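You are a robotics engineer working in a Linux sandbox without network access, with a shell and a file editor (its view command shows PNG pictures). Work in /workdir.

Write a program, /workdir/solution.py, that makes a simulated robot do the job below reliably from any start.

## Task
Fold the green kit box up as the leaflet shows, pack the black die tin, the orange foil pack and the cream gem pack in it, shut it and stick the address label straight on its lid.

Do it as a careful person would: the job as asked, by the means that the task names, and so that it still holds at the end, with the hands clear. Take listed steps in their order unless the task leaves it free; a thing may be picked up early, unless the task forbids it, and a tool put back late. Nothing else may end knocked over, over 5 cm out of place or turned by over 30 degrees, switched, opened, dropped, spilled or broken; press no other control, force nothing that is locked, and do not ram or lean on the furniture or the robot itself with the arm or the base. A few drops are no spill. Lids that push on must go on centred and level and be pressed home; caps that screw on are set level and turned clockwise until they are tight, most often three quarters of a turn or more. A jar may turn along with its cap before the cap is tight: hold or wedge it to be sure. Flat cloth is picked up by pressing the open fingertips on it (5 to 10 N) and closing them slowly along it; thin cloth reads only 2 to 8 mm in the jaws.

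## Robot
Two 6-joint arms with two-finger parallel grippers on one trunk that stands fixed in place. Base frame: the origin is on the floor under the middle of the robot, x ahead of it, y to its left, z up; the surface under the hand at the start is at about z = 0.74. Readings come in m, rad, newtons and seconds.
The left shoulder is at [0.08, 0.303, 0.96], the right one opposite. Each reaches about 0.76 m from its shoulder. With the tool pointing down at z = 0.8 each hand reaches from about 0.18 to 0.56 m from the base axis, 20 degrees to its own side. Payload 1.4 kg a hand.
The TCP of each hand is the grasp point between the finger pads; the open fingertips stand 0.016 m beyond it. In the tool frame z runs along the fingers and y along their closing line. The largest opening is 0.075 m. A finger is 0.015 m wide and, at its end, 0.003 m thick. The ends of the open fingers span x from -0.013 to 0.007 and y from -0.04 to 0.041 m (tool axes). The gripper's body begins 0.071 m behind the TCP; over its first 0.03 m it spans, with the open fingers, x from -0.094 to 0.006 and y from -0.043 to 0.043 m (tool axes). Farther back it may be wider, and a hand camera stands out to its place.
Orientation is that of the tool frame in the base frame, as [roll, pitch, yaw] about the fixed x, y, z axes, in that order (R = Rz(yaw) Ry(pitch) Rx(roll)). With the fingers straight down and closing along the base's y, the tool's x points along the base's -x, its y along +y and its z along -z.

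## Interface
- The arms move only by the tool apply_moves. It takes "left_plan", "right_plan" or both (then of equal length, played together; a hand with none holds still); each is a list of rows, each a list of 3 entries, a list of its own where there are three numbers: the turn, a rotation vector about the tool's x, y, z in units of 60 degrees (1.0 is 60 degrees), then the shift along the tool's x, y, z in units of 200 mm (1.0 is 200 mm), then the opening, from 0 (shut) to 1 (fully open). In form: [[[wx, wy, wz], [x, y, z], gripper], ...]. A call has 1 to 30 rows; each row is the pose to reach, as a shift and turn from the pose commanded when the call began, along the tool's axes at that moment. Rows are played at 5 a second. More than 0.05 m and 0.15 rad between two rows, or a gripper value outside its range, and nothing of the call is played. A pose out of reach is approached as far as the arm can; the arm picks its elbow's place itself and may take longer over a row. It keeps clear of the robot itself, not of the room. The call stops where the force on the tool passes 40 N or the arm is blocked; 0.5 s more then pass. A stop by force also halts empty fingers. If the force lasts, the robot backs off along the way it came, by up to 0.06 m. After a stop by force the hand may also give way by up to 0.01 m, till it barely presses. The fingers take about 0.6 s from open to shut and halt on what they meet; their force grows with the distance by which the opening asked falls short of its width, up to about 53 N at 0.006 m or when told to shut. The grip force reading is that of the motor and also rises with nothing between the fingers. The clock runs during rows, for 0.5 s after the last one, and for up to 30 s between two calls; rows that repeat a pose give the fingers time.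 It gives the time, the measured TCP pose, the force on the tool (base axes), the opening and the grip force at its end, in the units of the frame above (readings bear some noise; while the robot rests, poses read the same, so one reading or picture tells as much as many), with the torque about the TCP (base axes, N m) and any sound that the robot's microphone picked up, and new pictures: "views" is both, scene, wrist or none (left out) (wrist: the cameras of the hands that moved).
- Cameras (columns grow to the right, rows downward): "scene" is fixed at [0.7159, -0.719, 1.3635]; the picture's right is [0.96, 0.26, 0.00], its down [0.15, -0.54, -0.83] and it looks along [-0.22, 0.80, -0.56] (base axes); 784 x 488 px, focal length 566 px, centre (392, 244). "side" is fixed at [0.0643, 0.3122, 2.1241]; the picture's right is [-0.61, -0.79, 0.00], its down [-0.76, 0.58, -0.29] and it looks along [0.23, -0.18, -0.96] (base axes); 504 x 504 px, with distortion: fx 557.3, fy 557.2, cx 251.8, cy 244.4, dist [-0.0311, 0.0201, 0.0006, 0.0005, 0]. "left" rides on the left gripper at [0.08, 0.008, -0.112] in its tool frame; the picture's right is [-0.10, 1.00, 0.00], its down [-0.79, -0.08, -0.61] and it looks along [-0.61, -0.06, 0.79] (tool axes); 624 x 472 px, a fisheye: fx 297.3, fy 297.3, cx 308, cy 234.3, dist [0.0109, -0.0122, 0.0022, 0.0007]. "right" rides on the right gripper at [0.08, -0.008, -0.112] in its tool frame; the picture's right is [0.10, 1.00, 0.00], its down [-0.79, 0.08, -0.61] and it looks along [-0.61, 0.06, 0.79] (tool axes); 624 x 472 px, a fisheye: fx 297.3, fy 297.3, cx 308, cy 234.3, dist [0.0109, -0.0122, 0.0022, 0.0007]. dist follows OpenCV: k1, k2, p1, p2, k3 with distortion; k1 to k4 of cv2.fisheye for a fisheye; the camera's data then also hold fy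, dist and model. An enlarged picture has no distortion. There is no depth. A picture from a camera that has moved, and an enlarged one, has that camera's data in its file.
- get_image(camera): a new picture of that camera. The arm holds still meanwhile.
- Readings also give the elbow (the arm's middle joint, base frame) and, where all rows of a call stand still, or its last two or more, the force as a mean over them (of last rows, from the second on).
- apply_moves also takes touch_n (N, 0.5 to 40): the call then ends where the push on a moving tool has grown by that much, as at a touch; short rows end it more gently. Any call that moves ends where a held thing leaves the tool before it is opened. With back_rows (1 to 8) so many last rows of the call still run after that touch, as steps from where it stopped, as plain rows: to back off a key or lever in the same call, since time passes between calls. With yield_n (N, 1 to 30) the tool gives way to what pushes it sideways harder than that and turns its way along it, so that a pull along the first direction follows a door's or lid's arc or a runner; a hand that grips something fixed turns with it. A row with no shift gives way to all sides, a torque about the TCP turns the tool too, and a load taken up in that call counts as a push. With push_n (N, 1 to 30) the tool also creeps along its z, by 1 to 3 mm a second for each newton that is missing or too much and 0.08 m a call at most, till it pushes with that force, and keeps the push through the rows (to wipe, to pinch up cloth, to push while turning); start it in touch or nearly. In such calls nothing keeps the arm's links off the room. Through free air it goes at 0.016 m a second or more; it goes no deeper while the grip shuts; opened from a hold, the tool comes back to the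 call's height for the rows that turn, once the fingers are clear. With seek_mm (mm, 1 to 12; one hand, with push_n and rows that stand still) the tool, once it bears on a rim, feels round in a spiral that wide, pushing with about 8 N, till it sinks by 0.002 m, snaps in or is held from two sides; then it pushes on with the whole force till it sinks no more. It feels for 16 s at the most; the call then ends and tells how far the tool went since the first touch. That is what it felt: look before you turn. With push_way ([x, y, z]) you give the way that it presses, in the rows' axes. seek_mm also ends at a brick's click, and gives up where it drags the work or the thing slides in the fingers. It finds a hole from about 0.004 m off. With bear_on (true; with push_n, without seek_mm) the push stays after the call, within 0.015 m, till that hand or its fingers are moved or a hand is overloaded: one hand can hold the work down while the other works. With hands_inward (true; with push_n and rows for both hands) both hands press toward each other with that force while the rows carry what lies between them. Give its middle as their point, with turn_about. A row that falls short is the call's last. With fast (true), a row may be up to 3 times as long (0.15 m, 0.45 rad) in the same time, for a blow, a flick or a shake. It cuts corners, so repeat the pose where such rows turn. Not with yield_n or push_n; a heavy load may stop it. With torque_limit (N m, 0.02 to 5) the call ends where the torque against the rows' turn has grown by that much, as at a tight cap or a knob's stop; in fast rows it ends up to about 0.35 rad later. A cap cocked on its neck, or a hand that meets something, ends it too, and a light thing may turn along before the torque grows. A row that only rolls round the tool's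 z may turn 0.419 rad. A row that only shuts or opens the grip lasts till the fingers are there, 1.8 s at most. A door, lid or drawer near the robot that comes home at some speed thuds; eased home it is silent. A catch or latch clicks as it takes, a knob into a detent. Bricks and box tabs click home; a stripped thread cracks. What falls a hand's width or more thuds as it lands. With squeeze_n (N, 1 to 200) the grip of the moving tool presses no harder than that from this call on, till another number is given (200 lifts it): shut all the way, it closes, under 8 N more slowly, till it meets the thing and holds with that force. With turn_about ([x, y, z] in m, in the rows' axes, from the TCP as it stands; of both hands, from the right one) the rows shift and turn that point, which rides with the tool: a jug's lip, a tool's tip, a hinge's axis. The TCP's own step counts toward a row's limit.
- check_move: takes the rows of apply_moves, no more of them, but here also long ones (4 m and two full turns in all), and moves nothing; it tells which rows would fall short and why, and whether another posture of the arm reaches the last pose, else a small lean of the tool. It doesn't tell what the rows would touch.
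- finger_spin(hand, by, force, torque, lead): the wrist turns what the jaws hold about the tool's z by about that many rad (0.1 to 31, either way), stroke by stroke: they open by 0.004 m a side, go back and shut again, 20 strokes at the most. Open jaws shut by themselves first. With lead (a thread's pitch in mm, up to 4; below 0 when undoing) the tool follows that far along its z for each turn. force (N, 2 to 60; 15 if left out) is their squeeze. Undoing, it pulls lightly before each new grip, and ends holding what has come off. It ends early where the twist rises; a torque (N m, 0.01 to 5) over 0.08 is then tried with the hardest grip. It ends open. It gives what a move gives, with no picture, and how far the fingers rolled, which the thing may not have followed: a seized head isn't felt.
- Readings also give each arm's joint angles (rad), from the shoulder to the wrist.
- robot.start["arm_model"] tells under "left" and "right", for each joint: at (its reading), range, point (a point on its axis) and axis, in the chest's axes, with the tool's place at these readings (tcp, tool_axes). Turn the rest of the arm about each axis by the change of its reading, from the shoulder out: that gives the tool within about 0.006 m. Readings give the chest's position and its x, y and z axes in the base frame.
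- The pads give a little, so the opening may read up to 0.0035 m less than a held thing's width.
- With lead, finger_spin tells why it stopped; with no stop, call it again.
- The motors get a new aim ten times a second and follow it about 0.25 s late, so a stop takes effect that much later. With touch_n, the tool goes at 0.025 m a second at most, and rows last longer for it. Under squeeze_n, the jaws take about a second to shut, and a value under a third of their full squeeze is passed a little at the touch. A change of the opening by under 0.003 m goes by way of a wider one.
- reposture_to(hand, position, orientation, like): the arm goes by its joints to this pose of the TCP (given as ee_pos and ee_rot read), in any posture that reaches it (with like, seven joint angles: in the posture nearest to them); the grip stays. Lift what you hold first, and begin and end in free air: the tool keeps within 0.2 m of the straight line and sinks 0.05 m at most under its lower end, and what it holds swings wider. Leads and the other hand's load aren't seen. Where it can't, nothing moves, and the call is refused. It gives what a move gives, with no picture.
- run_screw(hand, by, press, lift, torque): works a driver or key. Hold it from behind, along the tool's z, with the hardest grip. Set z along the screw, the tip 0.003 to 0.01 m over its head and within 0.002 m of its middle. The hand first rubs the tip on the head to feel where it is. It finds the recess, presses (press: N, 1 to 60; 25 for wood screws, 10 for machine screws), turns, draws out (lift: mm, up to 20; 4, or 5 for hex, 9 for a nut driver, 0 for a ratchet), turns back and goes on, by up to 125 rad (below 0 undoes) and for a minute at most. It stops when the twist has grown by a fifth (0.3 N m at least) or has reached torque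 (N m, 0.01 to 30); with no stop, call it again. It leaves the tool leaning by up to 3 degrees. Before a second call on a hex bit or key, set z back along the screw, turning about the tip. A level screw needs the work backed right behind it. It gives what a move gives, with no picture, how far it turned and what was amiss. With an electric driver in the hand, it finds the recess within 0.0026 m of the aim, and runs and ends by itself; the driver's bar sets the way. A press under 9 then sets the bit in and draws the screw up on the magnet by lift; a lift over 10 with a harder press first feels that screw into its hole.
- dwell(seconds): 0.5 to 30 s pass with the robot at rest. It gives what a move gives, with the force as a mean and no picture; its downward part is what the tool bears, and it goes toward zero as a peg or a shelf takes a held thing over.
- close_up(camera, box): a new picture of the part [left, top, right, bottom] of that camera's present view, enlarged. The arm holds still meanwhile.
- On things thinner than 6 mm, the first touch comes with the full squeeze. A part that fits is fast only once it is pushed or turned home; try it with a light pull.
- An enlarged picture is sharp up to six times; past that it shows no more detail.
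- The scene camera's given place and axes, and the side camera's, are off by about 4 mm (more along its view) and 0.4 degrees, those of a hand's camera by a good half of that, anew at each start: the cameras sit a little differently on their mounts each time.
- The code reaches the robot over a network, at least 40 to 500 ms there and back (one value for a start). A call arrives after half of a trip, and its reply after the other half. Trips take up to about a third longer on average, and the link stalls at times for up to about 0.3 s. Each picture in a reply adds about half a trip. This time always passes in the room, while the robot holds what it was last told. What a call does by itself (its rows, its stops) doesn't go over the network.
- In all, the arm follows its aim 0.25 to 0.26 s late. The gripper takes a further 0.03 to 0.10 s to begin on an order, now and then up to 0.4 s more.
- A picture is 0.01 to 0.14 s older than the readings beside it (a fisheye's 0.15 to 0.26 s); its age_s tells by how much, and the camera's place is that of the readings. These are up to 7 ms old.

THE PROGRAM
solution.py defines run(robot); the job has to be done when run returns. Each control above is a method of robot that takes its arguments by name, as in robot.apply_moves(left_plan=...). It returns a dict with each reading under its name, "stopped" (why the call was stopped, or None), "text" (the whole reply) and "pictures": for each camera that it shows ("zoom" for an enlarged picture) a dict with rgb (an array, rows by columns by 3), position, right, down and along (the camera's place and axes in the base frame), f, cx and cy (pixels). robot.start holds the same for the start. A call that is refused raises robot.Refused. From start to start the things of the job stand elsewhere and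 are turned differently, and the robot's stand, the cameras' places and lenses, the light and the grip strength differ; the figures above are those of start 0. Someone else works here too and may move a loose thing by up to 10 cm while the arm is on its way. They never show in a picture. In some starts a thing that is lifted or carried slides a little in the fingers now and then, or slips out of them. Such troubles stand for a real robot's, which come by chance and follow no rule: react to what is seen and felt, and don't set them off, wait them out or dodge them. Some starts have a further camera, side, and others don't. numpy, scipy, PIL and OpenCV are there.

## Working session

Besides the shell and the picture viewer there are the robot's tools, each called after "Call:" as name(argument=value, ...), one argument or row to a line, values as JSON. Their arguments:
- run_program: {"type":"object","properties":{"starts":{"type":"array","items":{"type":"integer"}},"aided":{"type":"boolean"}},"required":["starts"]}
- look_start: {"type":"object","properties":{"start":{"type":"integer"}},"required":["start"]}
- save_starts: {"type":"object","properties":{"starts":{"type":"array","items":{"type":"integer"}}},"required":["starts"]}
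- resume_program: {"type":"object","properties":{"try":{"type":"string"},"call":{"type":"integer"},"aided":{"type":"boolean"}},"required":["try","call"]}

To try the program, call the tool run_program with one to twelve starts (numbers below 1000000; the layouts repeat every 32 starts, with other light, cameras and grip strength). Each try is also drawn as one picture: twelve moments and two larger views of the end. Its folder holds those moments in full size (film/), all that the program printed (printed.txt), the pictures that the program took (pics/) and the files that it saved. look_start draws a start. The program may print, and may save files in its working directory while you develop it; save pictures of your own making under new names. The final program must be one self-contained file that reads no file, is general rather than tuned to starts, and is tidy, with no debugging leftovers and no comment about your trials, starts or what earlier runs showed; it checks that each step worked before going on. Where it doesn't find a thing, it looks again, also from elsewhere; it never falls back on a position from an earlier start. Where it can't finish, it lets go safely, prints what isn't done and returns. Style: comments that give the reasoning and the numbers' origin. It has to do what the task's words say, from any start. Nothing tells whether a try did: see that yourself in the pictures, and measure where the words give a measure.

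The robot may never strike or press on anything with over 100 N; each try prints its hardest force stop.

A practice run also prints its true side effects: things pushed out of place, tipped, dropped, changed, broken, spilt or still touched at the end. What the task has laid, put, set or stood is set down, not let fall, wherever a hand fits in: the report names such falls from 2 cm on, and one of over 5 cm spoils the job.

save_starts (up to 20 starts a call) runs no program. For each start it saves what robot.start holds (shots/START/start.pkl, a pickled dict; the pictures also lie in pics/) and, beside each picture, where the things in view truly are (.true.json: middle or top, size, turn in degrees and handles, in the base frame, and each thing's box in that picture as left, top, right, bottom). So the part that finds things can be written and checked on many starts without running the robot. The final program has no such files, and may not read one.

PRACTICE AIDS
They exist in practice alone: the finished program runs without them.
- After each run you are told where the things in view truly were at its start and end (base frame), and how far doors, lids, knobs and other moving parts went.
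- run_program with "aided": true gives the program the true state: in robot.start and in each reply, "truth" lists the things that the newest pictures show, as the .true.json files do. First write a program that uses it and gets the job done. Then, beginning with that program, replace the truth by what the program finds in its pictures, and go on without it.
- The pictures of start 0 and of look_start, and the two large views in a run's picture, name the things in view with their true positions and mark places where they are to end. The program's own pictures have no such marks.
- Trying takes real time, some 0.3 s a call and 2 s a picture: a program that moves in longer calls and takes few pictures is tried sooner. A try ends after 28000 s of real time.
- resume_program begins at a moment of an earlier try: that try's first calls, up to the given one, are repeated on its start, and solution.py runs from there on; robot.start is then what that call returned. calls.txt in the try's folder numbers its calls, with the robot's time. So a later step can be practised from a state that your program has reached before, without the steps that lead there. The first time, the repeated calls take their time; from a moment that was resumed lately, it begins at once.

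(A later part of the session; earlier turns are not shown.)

```bash
cd /workdir; cat src/4_job.py
```

```text
# ---------------------------------------------------------------------------- the job

# A crease keeps about 0.6 of what it is bent beyond 10 degrees, so a panel that is to stand
# upright is folded over to 150 or so. It resists with about 1.8 N mm for each mm of its length.
CREASE = 1.8
NEAR = -Y  # toward the robot, in the box's frame
WORK = flat_pose(400, 0, -90)  # about where the box is worked
HEART = np.array([0, 60, 0])  # the middle of the smallest circle round the blank
CELL = 4  # of the map of the table
TRUNK = 110  # the front of the robot's trunk
FEEDER = np.array([120, 118, 75])
LYING = np.array([0, 0, 1, 1, 1, 0])  # the ways in which a thing on the table can move


def aim(frame, place, lean=(0, 0), camera=NEAR, width=0, point=TIP, force=(0, 0, 0)):
    """The goal that puts a point of the tool at a place in a frame.

    The fingers point down, but the wrist leans toward the frame's x and y by the two angles
    of lean. The hand's camera is on the given side, and the jaws close across that way.
    """
    camera, lean = unit(camera), np.r_[lean, 0]
    across = np.cross(Z, camera)
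    turn = (frame[:3, :3] @ rotation(-camera * (lean @ across)) @ rotation(across * (lean @ camera))
            @ np.array([camera, -across, -Z]).T)
    return Goal(pose(turn, carry(frame, place) - turn @ point), width, frame[:3, :3] @ force, point)


def fingertip(camera, way, width, x=0):
    """The end of that finger which lies on the given side."""
    return x, -np.sign(np.cross(Z, camera) @ way) * (width / 2 + 1), TIP[2]


def resistance(angle, span, lever):
    """The force that bends a crease of this length, at a lever; it is elastic up to 10 degrees."""
    return CREASE * span / lever * np.clip(angle / 10, 0, 1)


class Station:
    """The arms and the box, with the moves and looks that all steps use."""

    def __init__(self, robot):
        self.rig, self.box = Rig(robot), kit_box()
        self.left, self.right = self.rig.arms
        self.angles = self.box.angles
        self.label = address_label()

    def go(self, paths, **options):
        self.rig.go(paths, **options)

    def arm(self, side):
        return self.right if side > 0 else self.left

    def at(self, *arguments, **named):
        return aim(self.box.place, *arguments, **named)

    def panel(self, name, angles):
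        """Where a panel lies in the box's frame at the given crease angles."""
        return self.box.folded(angles)[name]

    @staticmethod
    def over(goal, height=110):
        """The goal lifted clear of the walls and the feeder, which stand 75 mm high."""
        return goal.but(force=(0, 0, 0)).shifted(Z * max(0, height - carry(goal.tool, TIP)[2]))

    def travel(self, arm, goal, height=110):
        return [self.over(arm.goal, height), self.over(goal, height), goal]

    def aside(self, arm, x=205, y=-35, z=130):
        """Out of the other hand's way, with the box in view."""
        return self.at((arm.side * x, y, z), (arm.side * 10, 0))

    @staticmethod
    def overlook(arm, spot, height=135):
        """A look at a spot of the table, which is to lie between the camera and the fingers.

        For a far spot the hand leans, since an arm near full stretch is unsteady.
        """
        way = np.r_[spot[:2], 0] - arm.foot
        out, lean = unit(way), np.interp(norm(way), (320, 520), (0, 30))
        return aim(np.eye(4), arm.foot + out * min(norm(way) + 60, 370 + 3 * lean) + Z * height, -out[:2] * lean, -out)

    def park(self, *arms, **place):
        paths = {}
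        for arm in arms:  # the hand turns only once it is out beside the lid
            high, end = self.over(arm.goal), self.aside(arm, **place)
            paths[arm] = [high, high.shifted(0.8 * (carry(end.tool, TIP) - carry(high.tool, TIP))), end]
        self.go(paths, rest=1)
        for arm in arms:
            self.rig.sync(arm)

    def pinch(self, arm, goal, gap=30, height=110, back=35):
        """Slide the open jaws over a panel and shut them on it."""
        wide = goal.but(width=gap)
        self.go({arm: self.travel(arm, wide.backed(back), height) + [wide]})
        self.go({arm: [goal.but(width=0)]}, squeeze_n=200)
        if not 1 < arm.width < 5:  # 3 mm card reads a little over 2
            raise Blocked(f'the {arm.name} jaws did not shut on card')

    def press(self, arm, goal, force, give=0, **options):
        """Press down at a goal. Each mm of error in height would add 3 N, so feel for it first."""
        self.go({arm: [goal.shifted(Z * 3), goal.but(force=-Z * min(force, 12))]}, step=4, **options)
        felt = carry(arm.tool, goal.point)[2] - carry(goal.tool, goal.point)[2]
        goal = goal.shifted(Z * (np.clip(felt, -6, 6) - give))
        self.go({arm: [goal.but(force=-Z * (force + 12) / 2), goal.but(force=-Z * force)]}, **options)

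    def release(self, arm, gap=22, back=45):
        wide = arm.goal.but(width=gap, force=(0, 0, 0))
        self.go({arm: [wide, wide, wide.backed(back)]}, squeeze_n=200)

    def views(self):
        return [self.rig.view(camera) for camera in ('left', 'right', 'scene')]

    def look(self, moved=None):
        """Fit the box to new pictures; moved gives creases that have turned, and about how far."""
        self.track(self.views(), moved or {})

    def rest(self, moved=None):
        self.park(*self.rig.arms)
        self.look(moved)

    def track(self, views, moved):
        self.angles.update(moved)
        # Panels that lie low keep their angles; standing ones get nudged and creep.
        low = {name: frame[2, 2] > cos(25) and abs(frame[2, 3]) < 60
               for name, frame in self.box.folded(self.angles).items()}
        doubts = {name: 10 if name in moved else 0.3 if low[name] else 3 for name in self.angles}
        # First the place, from the panels that have not moved; then crease by crease outward.
        box, loose = self.box, LYING * (0, 0, 3, 8, 8, 0)
        unknown = [name for name in box.names if name in moved and 'top' not in name]
        steady, before = ~box.riding(unknown), box.place
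        share, place = box.fit(views, loose, reaches=(14, 8, 5), only=steady)[0], box.place
        if share < 0.4:  # it has been pushed, or someone has moved it
            box.place = before
            box.search(views, 130, range(-40, 41, 4), 5)
            if box.fit(views, loose, reaches=(14, 8, 5), only=steady)[0] < share:
                box.place = place
        while unknown:
            name = unknown.pop(0)
            choices = [{name: angle} for angle in range(-48 if 'ear' in name else -8, 126, 4)]
            if 'inner' in name:  # a wall's top is too narrow to be found, so it bends along
                choices = [{name: angle, name.replace('inner wall', 'wall top'): max(0, angle - 20) * 9 / 7}
                           for angle in np.r_[0:20:4, 20:96:2]]
            expected = {crease: self.angles[crease] for crease in choices[0]}
            box.scan(views, [expected] + choices, box.riding([name]) & ~box.riding(unknown))
        return box.fit(views, loose, doubts, (8, 5, 3, 2))

    def until(self, done, step, what, tries=3):
        """Repeat a step till the pictures show that it took."""
        for _ in range(tries):
            if done():
                return
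            try:
                step()
            except Blocked:
                self.back_off()
                self.look(dict(self.angles))
        if not done():
            raise Unfinished(what)

    def back_off(self):
        """Let go of any card and draw both hands back the way they point."""
        for arm in self.rig.arms:
            if carry(arm.tool, TIP)[2] < 110:
                self.release(arm, max(arm.width, 22), 40)
        self.park(*self.rig.arms)


class Survey(Station):
    """Measuring the arms, mapping the table and bringing the blank to where it is worked."""

    # Looks at the blank, in WORK and mirrored for the left arm: the fingertips' place, the lean
    # and the camera's side. They span the postures that the folding uses.
    LOOKS = [((200, -60, 200), (10, 0), (0, -1)), ((130, -40, 130), (25, -10), (0, -1)),
             ((150, -20, 130), (50, 0), (0, -1)), ((200, 60, 140), (35, -35), (0, -1)),
             ((120, 0, 150), (20, -25), (0, -1)), ((150, 40, 190), (25, -20), (1, -1)),
             ((130, 30, 150), (50, -25), (1, 0)), ((130, -40, 150), (35, -10), (1, 0)),
             ((140, 0, 170), (8, 0), (1, 0)), ((180, -80, 170), (0, 10), (0, -1)),
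             ((240, -20, 190), (10, -10), (-1, -2))]

    def survey(self):
        for _ in range(3):
            views, scenes = [], []
            for k, ((x, y, z), (out, away), (side, ahead)) in enumerate(self.LOOKS):
                self.go({arm: [aim(WORK, (arm.side * x, y, z), (arm.side * out, away),
                                   (arm.side * side, ahead, 0))] for arm in self.rig.arms}, rest=3)
                for arm in self.rig.arms:
                    self.rig.sync(arm)
                views += [self.rig.view(arm.name) for arm in self.rig.arms]
                if k % 5 == 0:
                    scenes.append(self.rig.view('scene'))
            if self.calibrate(views, scenes):
                self.chart(views)
                return
        raise Unfinished('the blank was not seen well enough to measure the arms')

    def calibrate(self, views, scenes):
        """Find the blank, and the arms' errors that make all pictures of it agree."""
        box = self.box
        box.place = flat_pose(420, 0, 0)
        box.search(scenes + views[:6], 240, range(0, 360, 6), 6)
        for rough in (True, False):
            blank, sights = box.place, []
            for view in views:
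                view.camera, view.doubt = view.placed(view.arm.errors), np.repeat([3, 15], 3)
                if rough:  # an unmeasured hand may be 6 degrees off, too far for a fit of edges
                    box.search([view], 72, range(-9, 10, 3), 4)
                    view.camera, box.place = blank @ inverse(box.place) @ view.camera, blank
                share, count, covariance = box.fit([view], np.zeros(6), reaches=(20, 12, 8, 5, 3, 2, 2))
                if share > 0.6 and count > 80:
                    # The joints' friction leaves about 0.1 degree and 0.4 mm unexplained.
                    spread = covariance[6:, 6:] + np.diag(np.repeat([0.1, 0.4], 3) ** 2)
                    sights.append((view, np.linalg.inv(np.linalg.cholesky(spread))))
                box.place = blank
            if any(sum(view.arm is arm for view, _ in sights) < 7 for arm in self.rig.arms):
                return False
            misfit = self.adjust(sights, blank)
        for view in views:
            view.camera = view.placed(view.arm.errors)
        for view in scenes:
            view.doubt = np.repeat([0.5, 6], 3)
        self.rig.scene_error = max((box.fit([view], np.zeros(6))[1], k, inverse(view.given) @ view.camera)
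                                   for k, view in enumerate(scenes))[2]
        for arm in self.rig.arms:
            arm.goal = Goal(arm.truth(arm.command), arm.goal.width)
        return misfit < 2.5  # more means that the blank did not lie still

    def adjust(self, sights, blank):
        """Least squares for both arms' errors and the blank's place; gives the misfit left."""
        sizes = np.r_[ERROR_SIZES, ERROR_SIZES, 10, 30, 30]

        def unpack(x):
            x = x * sizes
            errors = dict(zip(self.rig.arms, x[:-3].reshape(2, -1)))
            return errors, twist(np.r_[0, 0, x[-3:], 0], blank[:3, 3])

        def misses(x):
            errors, moved = unpack(x)
            result = []
            for view, scale in sights:
                seen, told = moved @ view.camera, view.placed(errors[view.arm])
                result.append(scale @ np.r_[rotation_vector(seen[:3, :3] @ told[:3, :3].T),
                                            seen[:3, 3] - told[:3, 3]])
            return np.array(result)

        x, weights = np.zeros(len(sizes)), np.ones(len(sights))
        for stage in range(6):
            miss = misses(x)
            if stage < 3:
                slopes = np.stack([(misses(x + step) - miss) / 0.01 for step in np.eye(len(x)) * 0.01], -1)
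            if stage > 1:
                weights = 1 / (1 + (miss ** 2).mean(1) / 4)
            weighted = slopes * weights[:, None, None]
            x -= np.linalg.solve(np.einsum('vij,vik->jk', weighted, slopes) + np.eye(len(x)),
                                 np.einsum('vij,vi->j', weighted, miss) + x)
        errors, moved = unpack(x)
        for arm in self.rig.arms:
            arm.errors = errors[arm]
        self.box.place = moved @ blank
        return np.percentile(np.sqrt((misses(x) ** 2).mean(1)), 80)

    def chart(self, views):
        """Map how far each spot of the table is from anything on it, and find the loose things."""
        ground = grid(np.arange(0, 860, CELL), np.arange(-680, 680, CELL))
        seen = bare = light = wood = 0
        for view in views:
            colours, sees = view.colours(ground), view.sees(ground)
            plain = sees & is_wood(colours)
            seen, bare = seen + sees, bare + (plain | sees & is_card(colours))
            wood, light = wood + plain, light + plain * colours[..., 1]
        # A tall thing hides other spots from each side, so a spot is free if a third see it so.
        taken = cv2.medianBlur((bare < 0.35 * seen).astype(np.uint8), 5)
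        taken[:230 // CELL] = 0  # beyond the table's near edge there is only the robot's trunk
        taken[:TRUNK // CELL] = 1
        inside, outside = (cv2.distanceTransform(part, cv2.DIST_L2, 3) for part in (taken, 1 - taken))
        self.room = (outside - inside) * CELL
        # The floor is wooden too, but darker: the table's near edge is a step in brightness
        # that runs across at least 200 mm of the middle.
        light = np.where(wood > 3, light / np.maximum(wood, 1), np.nan)[:, abs(ground[0, :, 1]) < 400]
        darker, valid = light[:-8] < 0.85 * light[8:], np.isfinite(light[:-8] + light[8:])
        rows = np.flatnonzero((darker.sum(1) > 0.6 * valid.sum(1)) & (darker.sum(1) > 200 / CELL))
        rows = rows[rows < 420 / CELL]
        self.near_edge = rows.max() * CELL + 8 if len(rows) else 0
        self.label.place = flat_pose(450, -380, -90, FEEDER[2])
        self.label.search([view for view in views if view.arm is self.right], 200, range(-88, 90, 4), 4)
        self.feeder = self.label.place

    def clearance(self, points):
        cells = np.clip((points[..., :2] + (0, 680)) / CELL + 0.5, 0, np.array(self.room.shape) - 1)
        return self.room[cells[..., 0].astype(int), cells[..., 1].astype(int)]

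    def crowding(self, places, yaw):
        """By how much the blank, at each of these places, lacks 10 mm of room all round."""
        rim = carry(flat_pose(0, 0, yaw), np.c_[self.box.rim[::2, 1:3], 0 * self.box.rim[::2, 0]])
        return np.maximum(0, 10 - self.clearance(places[:, None] + rim).min(1))

    def feeder_gap(self, points):
        """How far points are from the feeder, whose middle is 38 mm beyond the label's."""
        return norm(np.maximum(0, abs(carry(inverse(self.feeder), points)[..., :2] - (0, 38)) - FEEDER[:2] / 2))

    def workplace(self):
        """Where the blank is best folded: in reach, with room for the hands at both its ends."""
        places = grid(np.arange(365, 421, 5), np.arange(-120, 121, 5)).reshape(-1, 3)
        # A finger stands 15 mm beyond the left end, beside the low board. At the right end the
        # whole hand has to pass the feeder.
        left = places[:, None] + carry(flat_pose(0, 0, -90), [(-245, y, 0) for y in (-20, 0, 20)])
        right = places[:, None] + carry(flat_pose(0, 0, -90), [(245, y, 0) for y in (-20, 20, 60)])
        gaps = self.feeder_gap(right)
        cost = (self.crowding(places, -90) + 2 * np.maximum(0, 22 - self.clearance(left).min(1))
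                + 2 * np.maximum(0, 55 - gaps.min(1)) + 0.2 * np.maximum(0, 105 - gaps.min(1))
                + 2 * np.maximum(0, self.near_edge + 78 - places[:, 0])
                + 1.5 * np.maximum(0, 375 - places[:, 0])
                + ((places[:, 0] - 388) / 15) ** 2 + ((places[:, 1] + 10) / 40) ** 2)
        return places[cost.argmin()]

    def place_blank(self):
        """Turn the blank's lid away from the robot, at each stage where there is most room."""
        self.target = self.workplace()
        places = grid(np.arange(330, 531, 10), np.arange(-160, 161, 10)).reshape(-1, 3)
        for attempt in range(24):
            here, yaw = self.box.place[:3, 3], yaw_of(self.box.place)
            turn, goal = wrap(-90 - yaw), self.target
            if abs(turn) < 3 and abs(goal - here)[:2].max() < 6:
                return
            if abs(turn) > 25:
                cost = sum(self.crowding(places, yaw + ahead)
                           for ahead in np.linspace(0, np.clip(turn, -45, 45), 5))
                goal = places[(cost + 0.1 * norm(places - here) + 0.1 * norm(places - goal)).argmin()]
                if norm(goal - here) > 35 and attempt < 14:  # first make room for the turn
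                    turn = 0
            shift = (goal - here) * min(1, 50 / max(norm(goal - here), 1))
            # The tips slip on the card about as much as the card does on the table.
            self.drag(np.clip(2 * turn, -60, 60), 1.9 * shift)
            self.find_blank(yaw + np.clip(turn, -30, 30), here + shift)
        raise Unfinished('the blank could not be turned to face the robot')

    def drag(self, turn, shift):
        """Press two fingertips on the flat blank and slide them."""
        middle = pose(WORK[:3, :3], carry(self.box.place, Y * 10))
        shift = WORK[:3, :3].T @ shift
        lean = np.interp(middle[0, 3], (330, 430), (10, -12))  # keeps the cameras off the trunk

        def spot(arm, part):
            return rotation(Z * turn * (part - 0.5)) @ X * arm.side * 115 + shift * part

        def at(arm, part, z, down=0, pull=0):
            way = unit(spot(arm, part + 0.01) - spot(arm, part))
            return aim(middle, spot(arm, part) + Z * z, (arm.side * 20, lean), force=way * pull - Z * down)

        arms = self.rig.arms
        self.go({arm: self.travel(arm, at(arm, 0, 14), 60) for arm in arms})
        self.go({arm: [at(arm, 0, 3), at(arm, 0, 2, 8)] for arm in arms}, step=6)
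        self.go({arm: [at(arm, part, 2, 8, 5) for part in np.linspace(0, 1, 7)]
                 + [at(arm, 1, 3, 3), at(arm, 1, 25)] for arm in arms}, step=15)
        self.go({arm: [aim(WORK, (arm.side * 150, -20, 150), (arm.side * 10, 0))] for arm in arms}, rest=1)

    def find_blank(self, yaw, place):
        views = [self.rig.view(arm.name) for arm in self.rig.arms]
        self.box.place = flat_pose(*place[:2], yaw)
        self.box.search(views, 160, range(-44, 45, 4), 5)
        self.track(views, {})
```

```bash
cd /workdir; cat src/5_fold.py
```

```text
GRIP_Y = {1: -12, -1: -16}  # where each side wall is taken, clear of the other hand and the lid


class Folding(Survey):
    """From the flat blank to an open tray with both side walls locked."""

    def prise(self, arm, hinge, out, length, camera, to, pitch=0, squeeze=12, down=24):
        """Lift a flat panel's edge off the table, where no fingertip gets under it.

        One fingertip stands on the crease, the other grips the free edge, and the hand rolls.
        """
        def at(roll, gap, width, z=0, force=0, shift=0):
            lean = out * (np.degrees(3 / gap) - roll) + camera * pitch
            return self.at(hinge + out * (length - gap + shift) + Z * (3 + z), lean[:2], camera, width,
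                           fingertip(camera, -out, gap, min(pitch, 6)), -Z * force)

        def pressing(width, force):  # both fingertips share the force
            goal = at(0, gap, width, 0, force, 3)
            return goal.but(point=goal.point * (1, 0, 1))

        gap = min(JAWS, length + 7)
        self.go({arm: self.travel(arm, at(0, gap, gap, 14, shift=3))})
        self.go({arm: [at(0, gap, gap, shift=3), pressing(gap, down / 2), pressing(gap, down)]}, step=7)
        self.go({arm: [pressing(length - 8, down)]}, squeeze_n=squeeze)
        gap = arm.width
        self.go({arm: [at(roll, gap, length - 8, 0, down) for roll in np.linspace(0, to, int(to / 6) + 2)]})
        self.go({arm: [at(to, gap, JAWS, 0, 5), at(to, gap, JAWS, 10), at(to / 2, gap, JAWS, 70)]},
                squeeze_n=200)

    def hold_down(self, arm, x, y):
        """Press on the floor, whose friction on the table then keeps the blank in place."""
        def at(z, force=0):
            return self.at((x, y, z), (arm.side * 21, 0), force=-Z * force)

        self.go({arm: self.travel(arm, at(16))})
        self.go({arm: [at(4), at(3, 12), at(2, 25)]}, step=6)

    def fold_over(self, arm, hinge, out, length, span, camera, start, to, leans, wedge=0, firm=0, dwell=0):
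        """Get a fingertip under a prised panel and push it along its arc, far past upright.

        Leans gives the hand's lean at 0, 60 and 120 degrees.
        """
        reach = length - 15

        def at(angle, radius, z=0, extra=0, inward=0, push=1):
            along, ahead = out * cos(angle) + Z * sin(angle), Z * cos(angle) - out * sin(angle)
            behind = np.interp(angle, (0, 40, 90), (0, 4, 8))  # where the finger's side bears
            lean = [np.interp(angle, (0, 60, 120), part) for part in zip(*leans)]
            force = ahead * (push * resistance(angle - start * (start > 50), span, radius) + extra)
            return self.at(hinge + along * radius - ahead * behind + Z * (1.5 + z), lean, camera,
                           force=force - along * inward)

        if start > 50:  # it already stands
            first = start - 20
            self.go({arm: self.travel(arm, at(first, reach))})
        else:
            first, z = 0, 2 if wedge else 1
            self.go({arm: self.travel(arm, at(0, length + 8, 15))})
            self.go({arm: [at(0, length + 6, z), at(0, length - 8, z, inward=wedge)]}, step=6)
        self.go({arm: [at(angle, np.interp(angle, (10, 55), (length - 9, reach)),
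                          inward=np.interp(angle, (25, 50), (wedge, 0)))
                       for angle in np.linspace(first, to - firm, 12)[1:]]})
        if firm:
            self.go({arm: [at(to, reach, extra=firm)]}, step=4)
        self.rig.wait(dwell)  # a crease that is held bent for some seconds keeps more
        self.go({arm: [at(angle, reach, push=0) for angle in np.linspace(to - 15, 65, 4)]
                 + [at(65, reach, 55, push=0)]})

    def fold_till(self, name, least, fold, to):
        """Fold a panel over again and again, further each time, till it rests at that angle."""
        def step():
            nonlocal to
            fold(to)
            if self.angles[name] > least - 20:
                to += np.clip(least - self.angles[name], 0, 10)

        self.until(lambda: self.angles[name] > least, step, f'the {name} does not stand', 5)

    def prise_sides(self):
        """While all else is flat and out of the way, lift the edges that are needed later."""
        for side in (1, -1):
            arm, out = self.arm(side), side * X
            wall, ear = sided(side, 'inner wall'), sided(side, 'back ear')

            def lift_wall():
                self.prise(arm, out * 174.1, out, 67.1, NEAR, 42)
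                self.rest({wall: 14})

            def lift_ear():
                self.prise(arm, out * 95 + Y * 90, out, 57.4, NEAR, 36, pitch=25)
                self.rest({ear: 12})

            self.until(lambda: self.angles[wall] > 11, lift_wall, f'the {wall} is not lifted')
            self.until(lambda: self.angles[ear] > 8, lift_ear, f'the {ear} is not lifted')

    def raise_front_wall(self):
        arm, hinge = self.left, np.array([-40, -61.5, 0])

        def lift():
            self.prise(arm, hinge, NEAR, 69.4, -X, 36 if self.angles['front wall'] > 3 else 24, 10, 14, 21)
            self.rest({'front wall': 8})

        def fold(to):
            self.until(lambda: self.angles['front wall'] > 7, lift, 'the front wall is not lifted', 5)
            self.hold_down(self.right, 55, 30)
            # From 134 degrees on its ears meet the table and bend back, which takes 10 N more.
            self.fold_over(arm, hinge, NEAR, 69.4, 190, -X, self.angles['front wall'], to,
                           ((-15, -5), (-20, -15), (-25, -15)), wedge=4, firm=10, dwell=6)
            self.rest({'front wall': 87, 'left front ear': -20, 'right front ear': -20})

        # If it leaned out further, its ears would stand too high for the side walls to roll over.
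        self.fold_till('front wall', 84, fold, 159)

    def turn_in_ears(self):
        """An ear under 84 degrees hangs over its side wall and keeps that from coming up."""
        for turn_in, name, sides, to in ((self.turn_front_ear, 'front ear', (-1, 1), 156),
                                         (self.turn_back_ear, 'back ear', (1, -1), 162)):
            for side in sides:
                self.fold_till(sided(side, name), 84, lambda angle: turn_in(side, angle), to)

    def turn_front_ear(self, side, to):
        """The wall is soft from its folding, so the other hand holds it upright."""
        arm, holder = self.arm(side), self.arm(-side)
        upright = min(self.angles['front wall'], 89)
        slope, wall = upright - 90, self.panel('front wall', {'front wall': upright})
        start = self.angles[sided(side, 'front ear')]

        def at(angle, push=1, clear=0):
            along, ahead = side * X * cos(angle) + Z * sin(angle), Z * cos(angle) - side * X * sin(angle)
            behind = clear + np.interp(angle, (0, 60, 90, 160), (20, 14, 5, 8))
            return self.at(carry(wall, (side * 95, -103.5, 1.5) + along * 43 - ahead * behind),
                           (side * np.interp(angle, (0, 90), (10, 22)), slope),
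                           force=wall[:3, :3] @ ahead * push * resistance(angle - start, 63, 43))

        self.pinch(holder, self.at(carry(wall, (-side * 62, -103.5, 1.5)), (-side * 30, slope), -side * X))
        self.go({arm: self.travel(arm, at(start, 0, 8))})
        self.go({arm: [at(angle) for angle in np.linspace(start, to, 14)]})
        self.go({arm: [at(angle, 0) for angle in np.linspace(to - 15, 70, 4)] + [at(70, 0, 110)]})
        self.release(holder)
        self.rest({sided(side, 'front ear'): 87})

    def turn_back_ear(self, side, to):
        """Done before the back wall goes up: the standing ears are then its handles."""
        ear = sided(side, 'back ear')
        self.hold_down(self.arm(-side), -side * 42, 28)
        self.fold_over(self.arm(side), side * X * 95 + Y * 90, side * X, 57.4, 63, NEAR, self.angles[ear], to,
                       [(side * lean, 0) for lean in (42, 35, 25)], dwell=3)
        self.rest({ear: 87})

    def raise_back_wall(self):
        """Turn the wall by its ears, with the hand turning as the wall does.

        Past 45 degrees of lean a hand's camera meets the front wall, so the hands take turns.
        The left one keeps its hold, since this crease cannot be folded over.
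        """
        def at(arm, angle, lag, ear=90, ahead=0, down=0):
            wall, up = self.panel('back wall', {'back wall': angle}), 28 if arm is self.right else 32
            spot = carry(wall, (arm.side * (95 + up * cos(ear)), 94, 1.5 + up * sin(ear)))
            return self.at(spot, (0, max(-45, lag - angle)),
                           force=unit(np.cross(X, spot - Y * 61.5)) * ahead - Z * down)

        def take(arm, most, height):
            angle, ear = self.angles['back wall'], self.angles[sided(arm.side, 'back ear')]
            lag = next((lag for lag in np.arange(most, most - 24, -2)
                        if arm.reaches(at(arm, angle, lag), at(arm, angle, lag).backed(35))), most - 24)
            self.pinch(arm, at(arm, angle, lag, (ear + 90) / 2), 38, height)
            return lag

        def turn(arm, lag, start, to):
            # The pads alone would slip round, so a push along the arc does part of the turning.
            self.go({arm: [at(arm, angle, lag, 90, 2, np.interp(angle, (50, 85), (1, 7)))
                           for angle in np.linspace(start, to, 8)]})

        if self.angles['back wall'] < 30:
            self.hold_down(self.left, -30, -20)
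            turn(self.right, take(self.right, self.angles['back wall'] + 6, 110), self.angles['back wall'], 45)
            self.park(self.left)
            self.look({'back wall': 42, 'left back ear': 80})
        lag = take(self.left, 43, 140)
        if self.right.goal.force.any():
            self.release(self.right, back=60)
            self.go({self.right: [self.at((140, -10, 120), (10, -35)), self.at((220, -30, 110), (10, -20))]})
        start, to = self.angles['back wall'], 88
        for _ in range(4):
            turn(self.left, lag, start, to)
            self.angles['left back ear'] = 90
            self.look({'back wall': 88})
            if 85.5 < self.angles['back wall'] < 90.5:
                return
            start, to = to, to + np.clip(88 - self.angles['back wall'], -8, 12)

    def hold_front(self, arm, down=10, x=45, up=46, lean=44):
        """Pinch the front wall, set it upright and press the box on the table."""
        def at(angle, force=0):
            spot = carry(self.panel('front wall', {'front wall': angle}), (arm.side * x, -61.5 - up, 1.5))
            return self.at(spot, (arm.side * lean, angle - 90), arm.side * X, force=-Z * force)

        self.pinch(arm, at(self.angles['front wall']))
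        self.go({arm: [at(90, down / 2), at(90, down)]})
        self.look({'front wall': 90})

    def on_inner_wall(self, side, angles, far, lean, force, outside=None, pitch=24, y=None):
        """The inner fingertip pushes the inner wall; the outer one, if at all, stands at that x."""
        wall = self.panel(sided(side, 'inner wall'), side_wall(side, *angles))
        spot = carry(wall, (side * (174.1 + far), GRIP_Y[side] if y is None else y, -1.2))
        width = min(JAWS, (outside - side * spot[0]) / cos(lean)) if outside else 0
        return self.at(spot, (side * lean, -pitch), NEAR, width, fingertip(NEAR, -side * X, width, 6), wall[:3, 2] * force)

    def lift_wall(self, side, lean=32):
        """Stand a side wall up: the shut fingers' back carries its prised edge, then goes behind it."""
        arm, bent = self.arm(side), self.angles[sided(side, 'inner wall')]

        def edge(angles, depth, lean, inward=0, force=0, shift=0, pitch=10):
            wall = self.panel(sided(side, 'inner wall'), side_wall(side, *angles))
            spot = carry(wall, (side * 241.2, GRIP_Y[side], 0)) + shift
            contact = (0, fingertip(NEAR, -side * X, 0)[1] * (2.5 + depth / 7), TIP[2] - depth)
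            return self.at(spot, (side * lean, -pitch), NEAR, 0, contact, wall[:3, 2] * force - side * X * inward)

        outer, top = (self.angles[sided(side, name)] for name in ('outer wall', 'wall top'))
        start, press = (outer, top, bent), np.interp(lean, (12, 32), (4.5, 3))
        depth = min(20, (67 * sin(outer + top + bent) + 76 * sin(outer) - 3) / cos(lean))
        self.go({arm: self.travel(arm, edge(start, depth, lean, shift=side * X * 9 + Z * 8))})
        self.go({arm: [edge(start, depth, lean, shift=side * X * 7), edge(start, depth, lean, press)]}, step=6)
        self.go({arm: [edge((max(outer, a), 3, bent + more), max(depth, deep), lean + (32 - lean) * part, press * hard, 1.5,
                            pitch=10 + 8 * part)
                       for a, more, deep, part, hard in ((5, 3, 0, 0, 1), (13, 5, 15, 0.2, 0.9),
                                                         (24, 5, 20, 0.6, 0.6), (36, 5, 24, 1, 0.3))]
                 + [self.on_inner_wall(side, (a, 3, bent + 5), far, lean, 2)
                    for a, far, lean in ((52, 46, 32), (65, 42, 32), (78, 42, 30), (90, 42, 30))]})
        self.look(side_wall(side, 88, 4, bent + 4))

    def roll_wall(self, side):
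        """Roll the inner wall over the ears, till the double wall lies between the open jaws."""
        self.go({self.arm(side): [
            self.on_inner_wall(side, (90, top, inner), far, lean, force, outside, pitch, y)
            for top, inner, far, lean, force, outside, pitch, y in (
                (8, 32, 43, 30, 2, 108, 27, -8), (10, 50, 44, 30, 3.5, 108, 30, -2),
                (12, 63, 45, 30, 3.5, 107, 33, 4), (14, 76, 48, 25, 3.5, 103, 36, 10),
                (14, 91, 50, 18, 3.5, 101, 36, 12), (14, 106, 52, 10, 3.5, 100.5, 36, 12),
                (14, 121, 54, 3, 3.5, 100.5, 36, 12), (14, 136, 54, 0, 3.5, 100.5, 36, 12))]}, step=10)

    def squeeze_wall(self, side):
        """Shut the jaws low on the double wall and press its tabs home; tells if they clicked.

        Pitched by 36 degrees, the hand bears on the wall's top with its palm. With the jaws over
        10.7 mm apart the tabs stand beside their slots; under 9.4 mm the pads' friction holds all.
        """
        def at(z, width):
            return self.at((side * (99.5 - max(width, 10) / 2), -36, 72 + z), (0, -36), NEAR, width, PALM)

        arm, clicks = self.arm(side), self.rig.clicks
        self.go({arm: [at(11, 26), at(9, 16), at(9, 8), at(9, 8), at(9, 8)]}, squeeze_n=200)
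        for width in (10, 9.5, 10.4, 9, 10):
            self.go({arm: [at(7, 16)]}, rest=1)
            self.go({arm: [at(7, width)]}, rest=2)
            self.press(arm, at(1, width), 27, 1)
            self.go({arm: [arm.goal.but(width=15)]}, rest=2)
            if self.rig.clicks >= clicks + 2:
                break
        self.release(arm, 26, 100)
        return self.rig.clicks > clicks

    def lock_wall(self, side, lean=32):
        arm, outer = self.arm(side), sided(side, 'outer wall')
        for _ in range(3):
            self.lift_wall(side, lean)
            if self.angles[outer] > 70:
                break
            self.park(arm)
            self.look(side_wall(side, 5, 0, 15))
        else:
            raise Unfinished(f'the {outer} does not come up')
        self.roll_wall(side)
        if not self.squeeze_wall(side):
            raise Unfinished(f'the tabs of the {outer} do not click home')
        self.park(arm)
        self.angles.update({sided(side, name): 90 for name in ('front ear', 'back ear')},
                           **side_wall(side, 90, 85, 95))

    def lock_right(self):
        self.raise_back_wall()
        # Leaning by 32 degrees the hand needs 100 mm beside the blank, by 12 degrees half that.
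        gap = self.feeder_gap(carry(self.box.place, [(245, y, 0) for y in (-20, 20, 60)])).min()
        self.lock_wall(1, np.interp(gap, (50, 75, 100), (12, 20, 32)))
        self.release(self.left, back=60)
        self.rest({'front wall': 88, 'back wall': 85})

    def lock_left(self):
        self.hold_front(self.right)
        self.lock_wall(-1)
        self.slide_box()

    def slide_box(self):
        """The tray needs less room than the blank: draw it to the middle, by its held front wall."""
        self.look()
        here = self.box.place
        there = flat_pose(self.target[0], np.clip(self.target[1], -30, 15), -90)
        hold = self.right.goal.but(tool=self.right.tool, force=(0, 0, 0))
        self.go({self.right: [hold, hold.but(tool=there @ inverse(here) @ hold.tool)]}, step=15)
        self.box.place = self.right.tool @ inverse(hold.tool) @ here
        self.box.place = flat_pose(*self.box.place[:2, 3], yaw_of(self.box.place))
        self.release(self.right)
        self.rest()
```

```bash
cd /workdir; cat src/6_pack.py src/7_shut.py src/9_run.py
```

```text
BOARD = 9  # the height of the board that the goods lie on
HALF_TURN = flat_pose(0, 0, 180)


class Good:
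    """One of the goods: its model, and where and how it goes into the box.

    The jaws close across its width. The hand's bulk is on the side away from its camera, so
    the hand is pitched to clear the side wall; lean tilts it toward the robot, or away, so
    that the thick roots of the fingers pass the back and the front wall.
    """

    def __init__(self, name, size, has_colour, squeeze, spot, pitches, lean):
        self.name, self.size, self.squeeze = name, size, squeeze
        self.spot, self.pitches, self.lean = spot, pitches, lean
        # Rounded edges take about 1.5 mm off its outline.
        self.model, self.seen = slab(size[0] - 1.5, size[1] - 1.5, size[2], has_colour, is_ground), False

    def corners(self, place):
        return carry(place, [(*corner, z) for corner in self.model.outlines[0] for z in (0, self.size[2])])


def kit_goods():
    """Side by side they leave room for the fingers, and for the wings and the flap at the walls."""
    return [Good('die tin', (95, 52, 16), is_tin, 50, (25, -16), (16, 34), -6),
            Good('foil pack', (110, 34, 18), is_foil, 30, (18, 38), (16, 34), 17),
            Good('gem pack', (44, 60, 16), is_gem, 30, (-51, -12), (8, 26), -5)]


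class Packing(Folding):
    """Laying the goods on the box's floor, with the left hand."""

    def pack_goods(self):
        self.park(self.right, x=260)
        for good in kit_goods():
            self.pack(good)
        self.rest()

    def pack(self, good):
        self.find_good(good)
        for _ in range(4):
            try:
                self.lay(good, self.pick(good))
            except (Blocked, Dropped):
                self.go({self.left: [self.left.goal.but(width=min(JAWS, self.left.width + 8))]}, squeeze_n=200)
            self.find_good(good)
            corners = carry(inverse(self.box.place), good.corners(good.model.place))
            # The wings come down 84 mm from the middle, the flap 55 mm in front of it.
            if (abs(corners - (0, 3, 30)) < (82, 58, 38)).all():
                return
        raise Unfinished(f'the {good.name} is not in the box')

    def spot_good(self, good, view, near, radius):
        """Search round a spot; tells if the good's colour, size and edges are there."""
        model, before, fits = good.model, good.model.place, []
        for model.around in (is_dull, is_ground):
            model.place = flat_pose(*near, 0, BOARD / 2)
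            score, found = model.search([view], radius, range(0, 180, 6), 3), model.place
            for turn in (0, 90):  # with its shaded sides the gem pack looks nearly square
                model.place = found @ flat_pose(0, 0, turn)
                share, count, _ = model.fit([view], np.array([1, 1, 8, 8, 8, 5]),
                                            reaches=(16, 12, 8, 5, 3, 2), cover=self.box)
                if share + score > 1.2 and share > 0.55 and count > 16 and -8 < model.place[2, 3] < 26:
                    fits.append((share + score, model.place, model.around))
        if not fits:
            model.place = before
            return False
        _, place, model.around = max(fits, key=lambda fit: fit[0])
        # One picture tells the height to about 4 mm; what the good lies on tells it better.
        beside = view.colours(carry(place, good.corners(np.eye(4))[None, ::2] * 1.25))[0]
        height = (place[2, 3] if place[2, 3] > 16 else 0 if is_wood(beside).sum() > 2
                  else 3 if is_card(beside).sum() > 1 else BOARD)
        centre = view.eye + (place[:3, 3] - view.eye) * (view.eye[2] - height) / (view.eye[2] - place[2, 3])
        model.place = flat_pose(*centre[:2], yaw_of(place), height)
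        model.fit([view], LYING * 3, reaches=(5, 3, 2), cover=self.box)
        good.seen = True
        return True

    def gate(self):
        """Left of the box, clear of its wing: the hand turns only outside of this pose."""
        return self.at((-240, -10, 110), (-16, 0), -X, None)

    def find_good(self, good):
        """Look where the good was last, then over the left of the table and into the box."""
        arm, box = self.left, self.box.place[:2, 3]
        spots = [(430, 420), (330, 330), (500, 320), (400, 530), box]
        for x, y in [good.model.place[:2, 3]] + spots if good.seen else spots:
            # In the box glare and shade are strong, and change with the angle of view.
            in_box = y - box[1] < 200
            goals = ([self.at((along, -20, 125), (-12, -6), -X) for along in (15, 60, -50)] if in_box
                     else [self.overlook(arm, (x, y))])
            for goal in goals:
                self.go({arm: self.way_to(goal)}, rest=1)
                views = self.views() if in_box else [self.rig.view('left')]
                if in_box:
                    self.track(views, {})
                if self.spot_good(good, views[0], (x, y), 180):
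                    return
        raise Unfinished(f'the {good.name} is nowhere to be seen')

    def way_to(self, goal):
        """The left hand's path to a goal, through the gate if just one end is over the box."""
        path = self.travel(self.left, goal)
        inside = [carry(inverse(self.box.place), end.tool[:3, 3])[0] > -150 for end in path[:2]]
        return path[:1] + [self.gate()] * int(inside[0] != inside[1]) + path[1:]

    def plan_grasp(self, good):
        """The grasp in reach that is most like the hand's pose in the box."""
        least, most = good.pitches
        choices = []
        for place in (good.model.place, good.model.place @ HALF_TURN):
            for pitch in range(least - 8, most + 9, 4):
                for roll in range(-12, 13, 3):
                    grasp = aim(place, (-1, 0, 3 + abs(sin(roll)) * good.size[1] / 6), (-pitch, roll), -X,
                                min(JAWS, good.size[1] + 22), (6, 0, 16))
                    # The room's wall stands close beside the table's left end.
                    camera = carry(grasp.tool, (105, 0, -130))
                    cost = (abs(pitch - least) + 3 * abs(roll) + 3 * max(0, least - pitch, pitch - most)
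                            + max(0, camera[1] - 620) / 3 + max(0, 190 - camera[0]))
                    choices.append((cost, grasp))
        for _, grasp in sorted(choices, key=lambda choice: choice[0]):
            bulk = (part[2 * len(FINGER_BALLS):] for part in self.left.balls(grasp))
            # The balls are about 15 mm larger than the parts that they cover.
            if self.left.reaches(grasp, grasp.shifted(Z * 50)) and self.box.overlap(*bulk) < 15:
                return grasp
        raise Unfinished(f'the {good.name} is out of reach')

    def pick(self, good):
        """Take the good up; gives its pose in the tool's frame."""
        arm = self.left
        for _ in range(4):  # it may be moved while the hand is on its way
            grasp, before = self.plan_grasp(good), good.model.place
            self.go({arm: self.way_to(grasp.shifted(Z * 50))}, rest=1)
            if not self.spot_good(good, self.rig.view('left'), before[:2, 3], 120):
                self.find_good(good)
            elif norm(good.model.place[:2, 3] - before[:2, 3]) < 15:
                break
        grasp = self.plan_grasp(good)
        self.go({arm: [grasp.shifted(Z * 25), grasp]}, step=12)
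        self.go({arm: [grasp.but(width=0)]}, squeeze_n=good.squeeze)
        if abs(arm.width + 1 - good.size[1]) > 4:
            raise Blocked(f'the jaws missed the {good.name}')
        # The pads square the good to themselves, and centre it between them.
        held = inverse(arm.tool) @ good.model.place
        held = held @ HALF_TURN if held[0, 0] > 0 else held
        pitch = atan(held[2, 0], -held[0, 0])
        return pose(rotation(Y * (180 + pitch)), held[:3, 3] * (1, 0, 1))

    def lay(self, good, held):
        arm, width = self.left, good.size[1]

        def there(z, part=1, x=good.spot[0]):
            # Where the hand cannot be pitched as it needs, the good comes down on one end first.
            pitch = atan(held[2, 0], -held[0, 0])
            tilt = rotation(X * good.lean * part) @ rotation(Y * (pitch - np.clip(pitch, *good.pitches)))
            spot = pose(tilt, (x, good.spot[1] * part - 10 * (1 - part), 0))
            spot[2, 3] = 3 + z - good.corners(spot)[:, 2].min()
            return Goal(self.box.place @ spot @ inverse(held), 0)

        self.go({arm: [self.over(arm.goal, 40)]}, rest=1, carrying=True)
        held = self.in_hand(good, held)
        self.go({arm: [self.over(arm.goal, 100), there(95, 0, -240), there(90, 0)]}, rest=1, carrying=True)
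        held = self.in_hand(good, held)
        self.go({arm: [there(55, 0.5), there(12)]}, carrying=True)
        self.go({arm: [there(1)]}, step=5)
        good.model.place = self.box.place @ flat_pose(*good.spot, 0, 3)
        self.go({arm: [there(1).but(width=width + 5)]}, squeeze_n=200)
        self.go({arm: [goal.but(width=width + 5) for goal in (there(25), there(60, 0.5), there(100, 0))]})

    def in_hand(self, good, held):
        """See whether the good has slid or swung between the pads, which is all that it can do."""
        arm, view = self.left, self.rig.view('left')
        if abs(arm.width + 1 - good.size[1]) > 4:
            raise Dropped(good.name)
        good.model.place = arm.tool @ held
        share, count, _ = good.model.fit([view], np.array([0.5, 5, 0.5, 12, 0.5, 2]), reaches=(24, 12, 8, 5, 3, 2))
        return inverse(arm.tool) @ good.model.place if share > 0.65 and count > 12 else held

class Shutting(Packing):
    """Folding the lid's flap and wings and tucking them in."""

    def prepare_lid(self):
        """The flap is folded only halfway: its spring is to hold the lid shut."""
        self.fold_till('flap', 48, self.fold_flap, 108)
        for side in (-1, 1):
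            self.fold_till(sided(side, 'wing'), 85, lambda to: self.fold_wing(side, to), 154)

    def shut_lid(self):
        self.until(lambda: self.angles['lid'] + self.angles['back wall'] > 176 and self.angles['flap'] > 70,
                   self.tuck_lid, 'the lid is not shut')

    def lid_panel(self, name, back, lid, angle=0):
        return self.panel(name, {'back wall': back, 'lid': lid, **({} if name == 'lid' else {name: angle})})

    def fold_flap(self, to):
        """The left hand holds the lid while the right one bends the flap at its top."""
        arm, holder = self.right, self.left

        def held(back, lid, force=0):
            return self.at(carry(self.lid_panel('lid', back, lid), (-68, 188.5, 1.5)), (-70, 90 - back - lid), -X,
                           force=-Z * force)

        def at(angle, clear=3, push=1):
            flap = self.lid_panel('flap', 89, 0, angle)
            return self.at(carry(flap, (15, 298.2, -clear)), (50, -np.interp(angle, (0, 60), (8, 25))), X,
                           force=flap[:3, 2] * push * resistance(angle, 164, 48))

        right, near = self.box.place[:3, 0], -self.box.place[:3, 1]
        self.pinch(holder, held(self.angles['back wall'], self.angles['lid']), 44, 140, 95)
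        self.go({holder: [held(89, 0, 6)]})
        self.go({arm: [self.over(arm.goal, 130), at(0, 20).shifted(right * 120 + near * 60),
                       at(0, 20).shifted(right * 100), at(0, 20)]})
        for part in np.array_split(np.linspace(0, to, 10), 2):
            self.go({arm: [at(angle) for angle in part]})
        self.go({arm: [at(angle, push=0) for angle in np.linspace(to - 15, 50, 4)] + [at(50, 25, 0)]})
        self.go({arm: [arm.goal.shifted(right * 130), self.aside(arm)]})
        self.release(holder, 30, 100)
        self.rest({'flap': 57})

    def fold_wing(self, side, to):
        """Push a wing round, low on the lid, which gives a little; the other hand holds the box."""
        arm, name = self.arm(side), sided(side, 'wing')
        self.hold_front(self.arm(-side), 12, 38, 47, 50)
        back, lid = self.angles['back wall'], self.angles['lid']

        def at(angle, radius=48, clear=3, push=1, give=1):
            stages = (0, 15, 60, 90, 120, 170)
            wing = self.lid_panel(name, back + give * (np.interp(angle, stages, (back, 90, 90, 88, 84, 84)) - back),
                                  lid + give * np.interp(angle, stages, (0, 4, 3, 0, -2, -4)), angle)
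            return self.at(carry(wing, (side * (86.8 + radius), 192.5, -clear)),
                           (side * 55, -np.interp(angle, (20, 90), (10, 45))), side * X,
                           force=wing[:3, 2] * push * resistance(angle, 107, 48))

        self.go({arm: [self.over(arm.goal, 130), self.at((side * 185, -10, 135), (side * 40, 0), side * X),
                       at(0, 95, 18), at(0, 50, 18)]})
        for part in np.array_split(np.linspace(0, to, 14), 4):
            self.go({arm: [at(angle) for angle in part]})
        self.rig.wait(3)
        self.go({arm: [at(angle, push=0, give=0.3) for angle in np.linspace(to - 20, 75, 5)]
                 + [at(75, clear=50, push=0, give=0)]})
        self.release(self.arm(-side))
        self.rest({name: 92})

    def tuck_lid(self, to=110):
        """Lower the lid, and push its flap in behind the front wall on the way.

        The box slides at 3 N, so the left hand's outer fingertip presses on the side wall. Its
        inner one keeps the lid from springing up, and at last rolls it down.
        """
        arm, holder, back, gap = self.right, self.left, 84.4, 66

        def top(lid, force=20, z=0):
            slope = 180 - back - lid
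            rise = 47.7 * sin(slope) / cos(slope) + 1.5 / cos(slope) - 1.9  # of the lid, 48 mm from its crease
            return self.at((-95, 26, 72 + z), (-np.degrees(np.arcsin(rise / gap)), -8), NEAR, gap,
                           fingertip(NEAR, -X, gap, 2), -Z * force)

        def on_flap(lid, angle, force=0, clear=3, radius=16, x=30):
            flap = self.lid_panel('flap', back, lid, angle)
            return self.at(carry(flap, (x, 250.2 + radius, -clear)), (52, -15), X, force=flap[:3, 2] * force)

        def face(lid, angle, force=0, clear=3):
            return on_flap(lid, angle, force, clear, 46, -30)

        rest = self.angles['flap']
        self.go({arm: self.travel(arm, on_flap(-2, rest, 0, 20), 240)})
        self.go({arm: [on_flap(-2, rest)] + [on_flap(lid, rest, 2.5) for lid in (10, 20, 30, 40, 52, 59)]})
        self.go({holder: self.travel(holder, top(57, 0, 20), 150)})
        self.go({holder: [top(57, 0, 2), top(57, 10), top(57)]}, step=7)
        self.go({arm: [on_flap(57, rest, 0, 20), on_flap(57, rest, 0, 12, 46), face(57, rest, 0, 12)]})
        for part in ([(57, rest, 0), (57, 68, 1), (57, 80, 2.5), (57, 92, 3.5), (58, to, 5)],
                     [(63, to, 5), (68, to, 5), (72, to - 3, 4.5)]):
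            self.go({arm: [face(*state) for state in part], holder: [top(state[0]) for state in part]})
        self.go({arm: [face(70, 100, 0, 20), face(66, 100, 0, 30).shifted(Z * 20), self.aside(arm, 200, -80, 140)]})
        for part in ((80, 88), (94, 98)):
            self.go({holder: [top(lid) for lid in part]})
        self.rig.wait(5)
        self.go({holder: [top(96, 0, 5), top(96, 0, 70)]})
        self.rest({'lid': 96, 'flap': 84})


class Job(Labelling):
    """The steps in the leaflet's order."""

    def steps(self):
        return [('find the blank', self.survey),
                ('turn it to face the robot', self.place_blank),
                ('lift the edges of its sides', self.prise_sides),
                ('raise the front wall', self.raise_front_wall),
                ('turn in the ears', self.turn_in_ears),
                ('raise the back wall and lock the right side', self.lock_right),
                ('lock the left side', self.lock_left),
                ('pack the goods', self.pack_goods),
                ('fold the flap and the wings', self.prepare_lid),
                ('shut the lid', self.shut_lid),
                ('stick the label on', self.stick_label)]
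```

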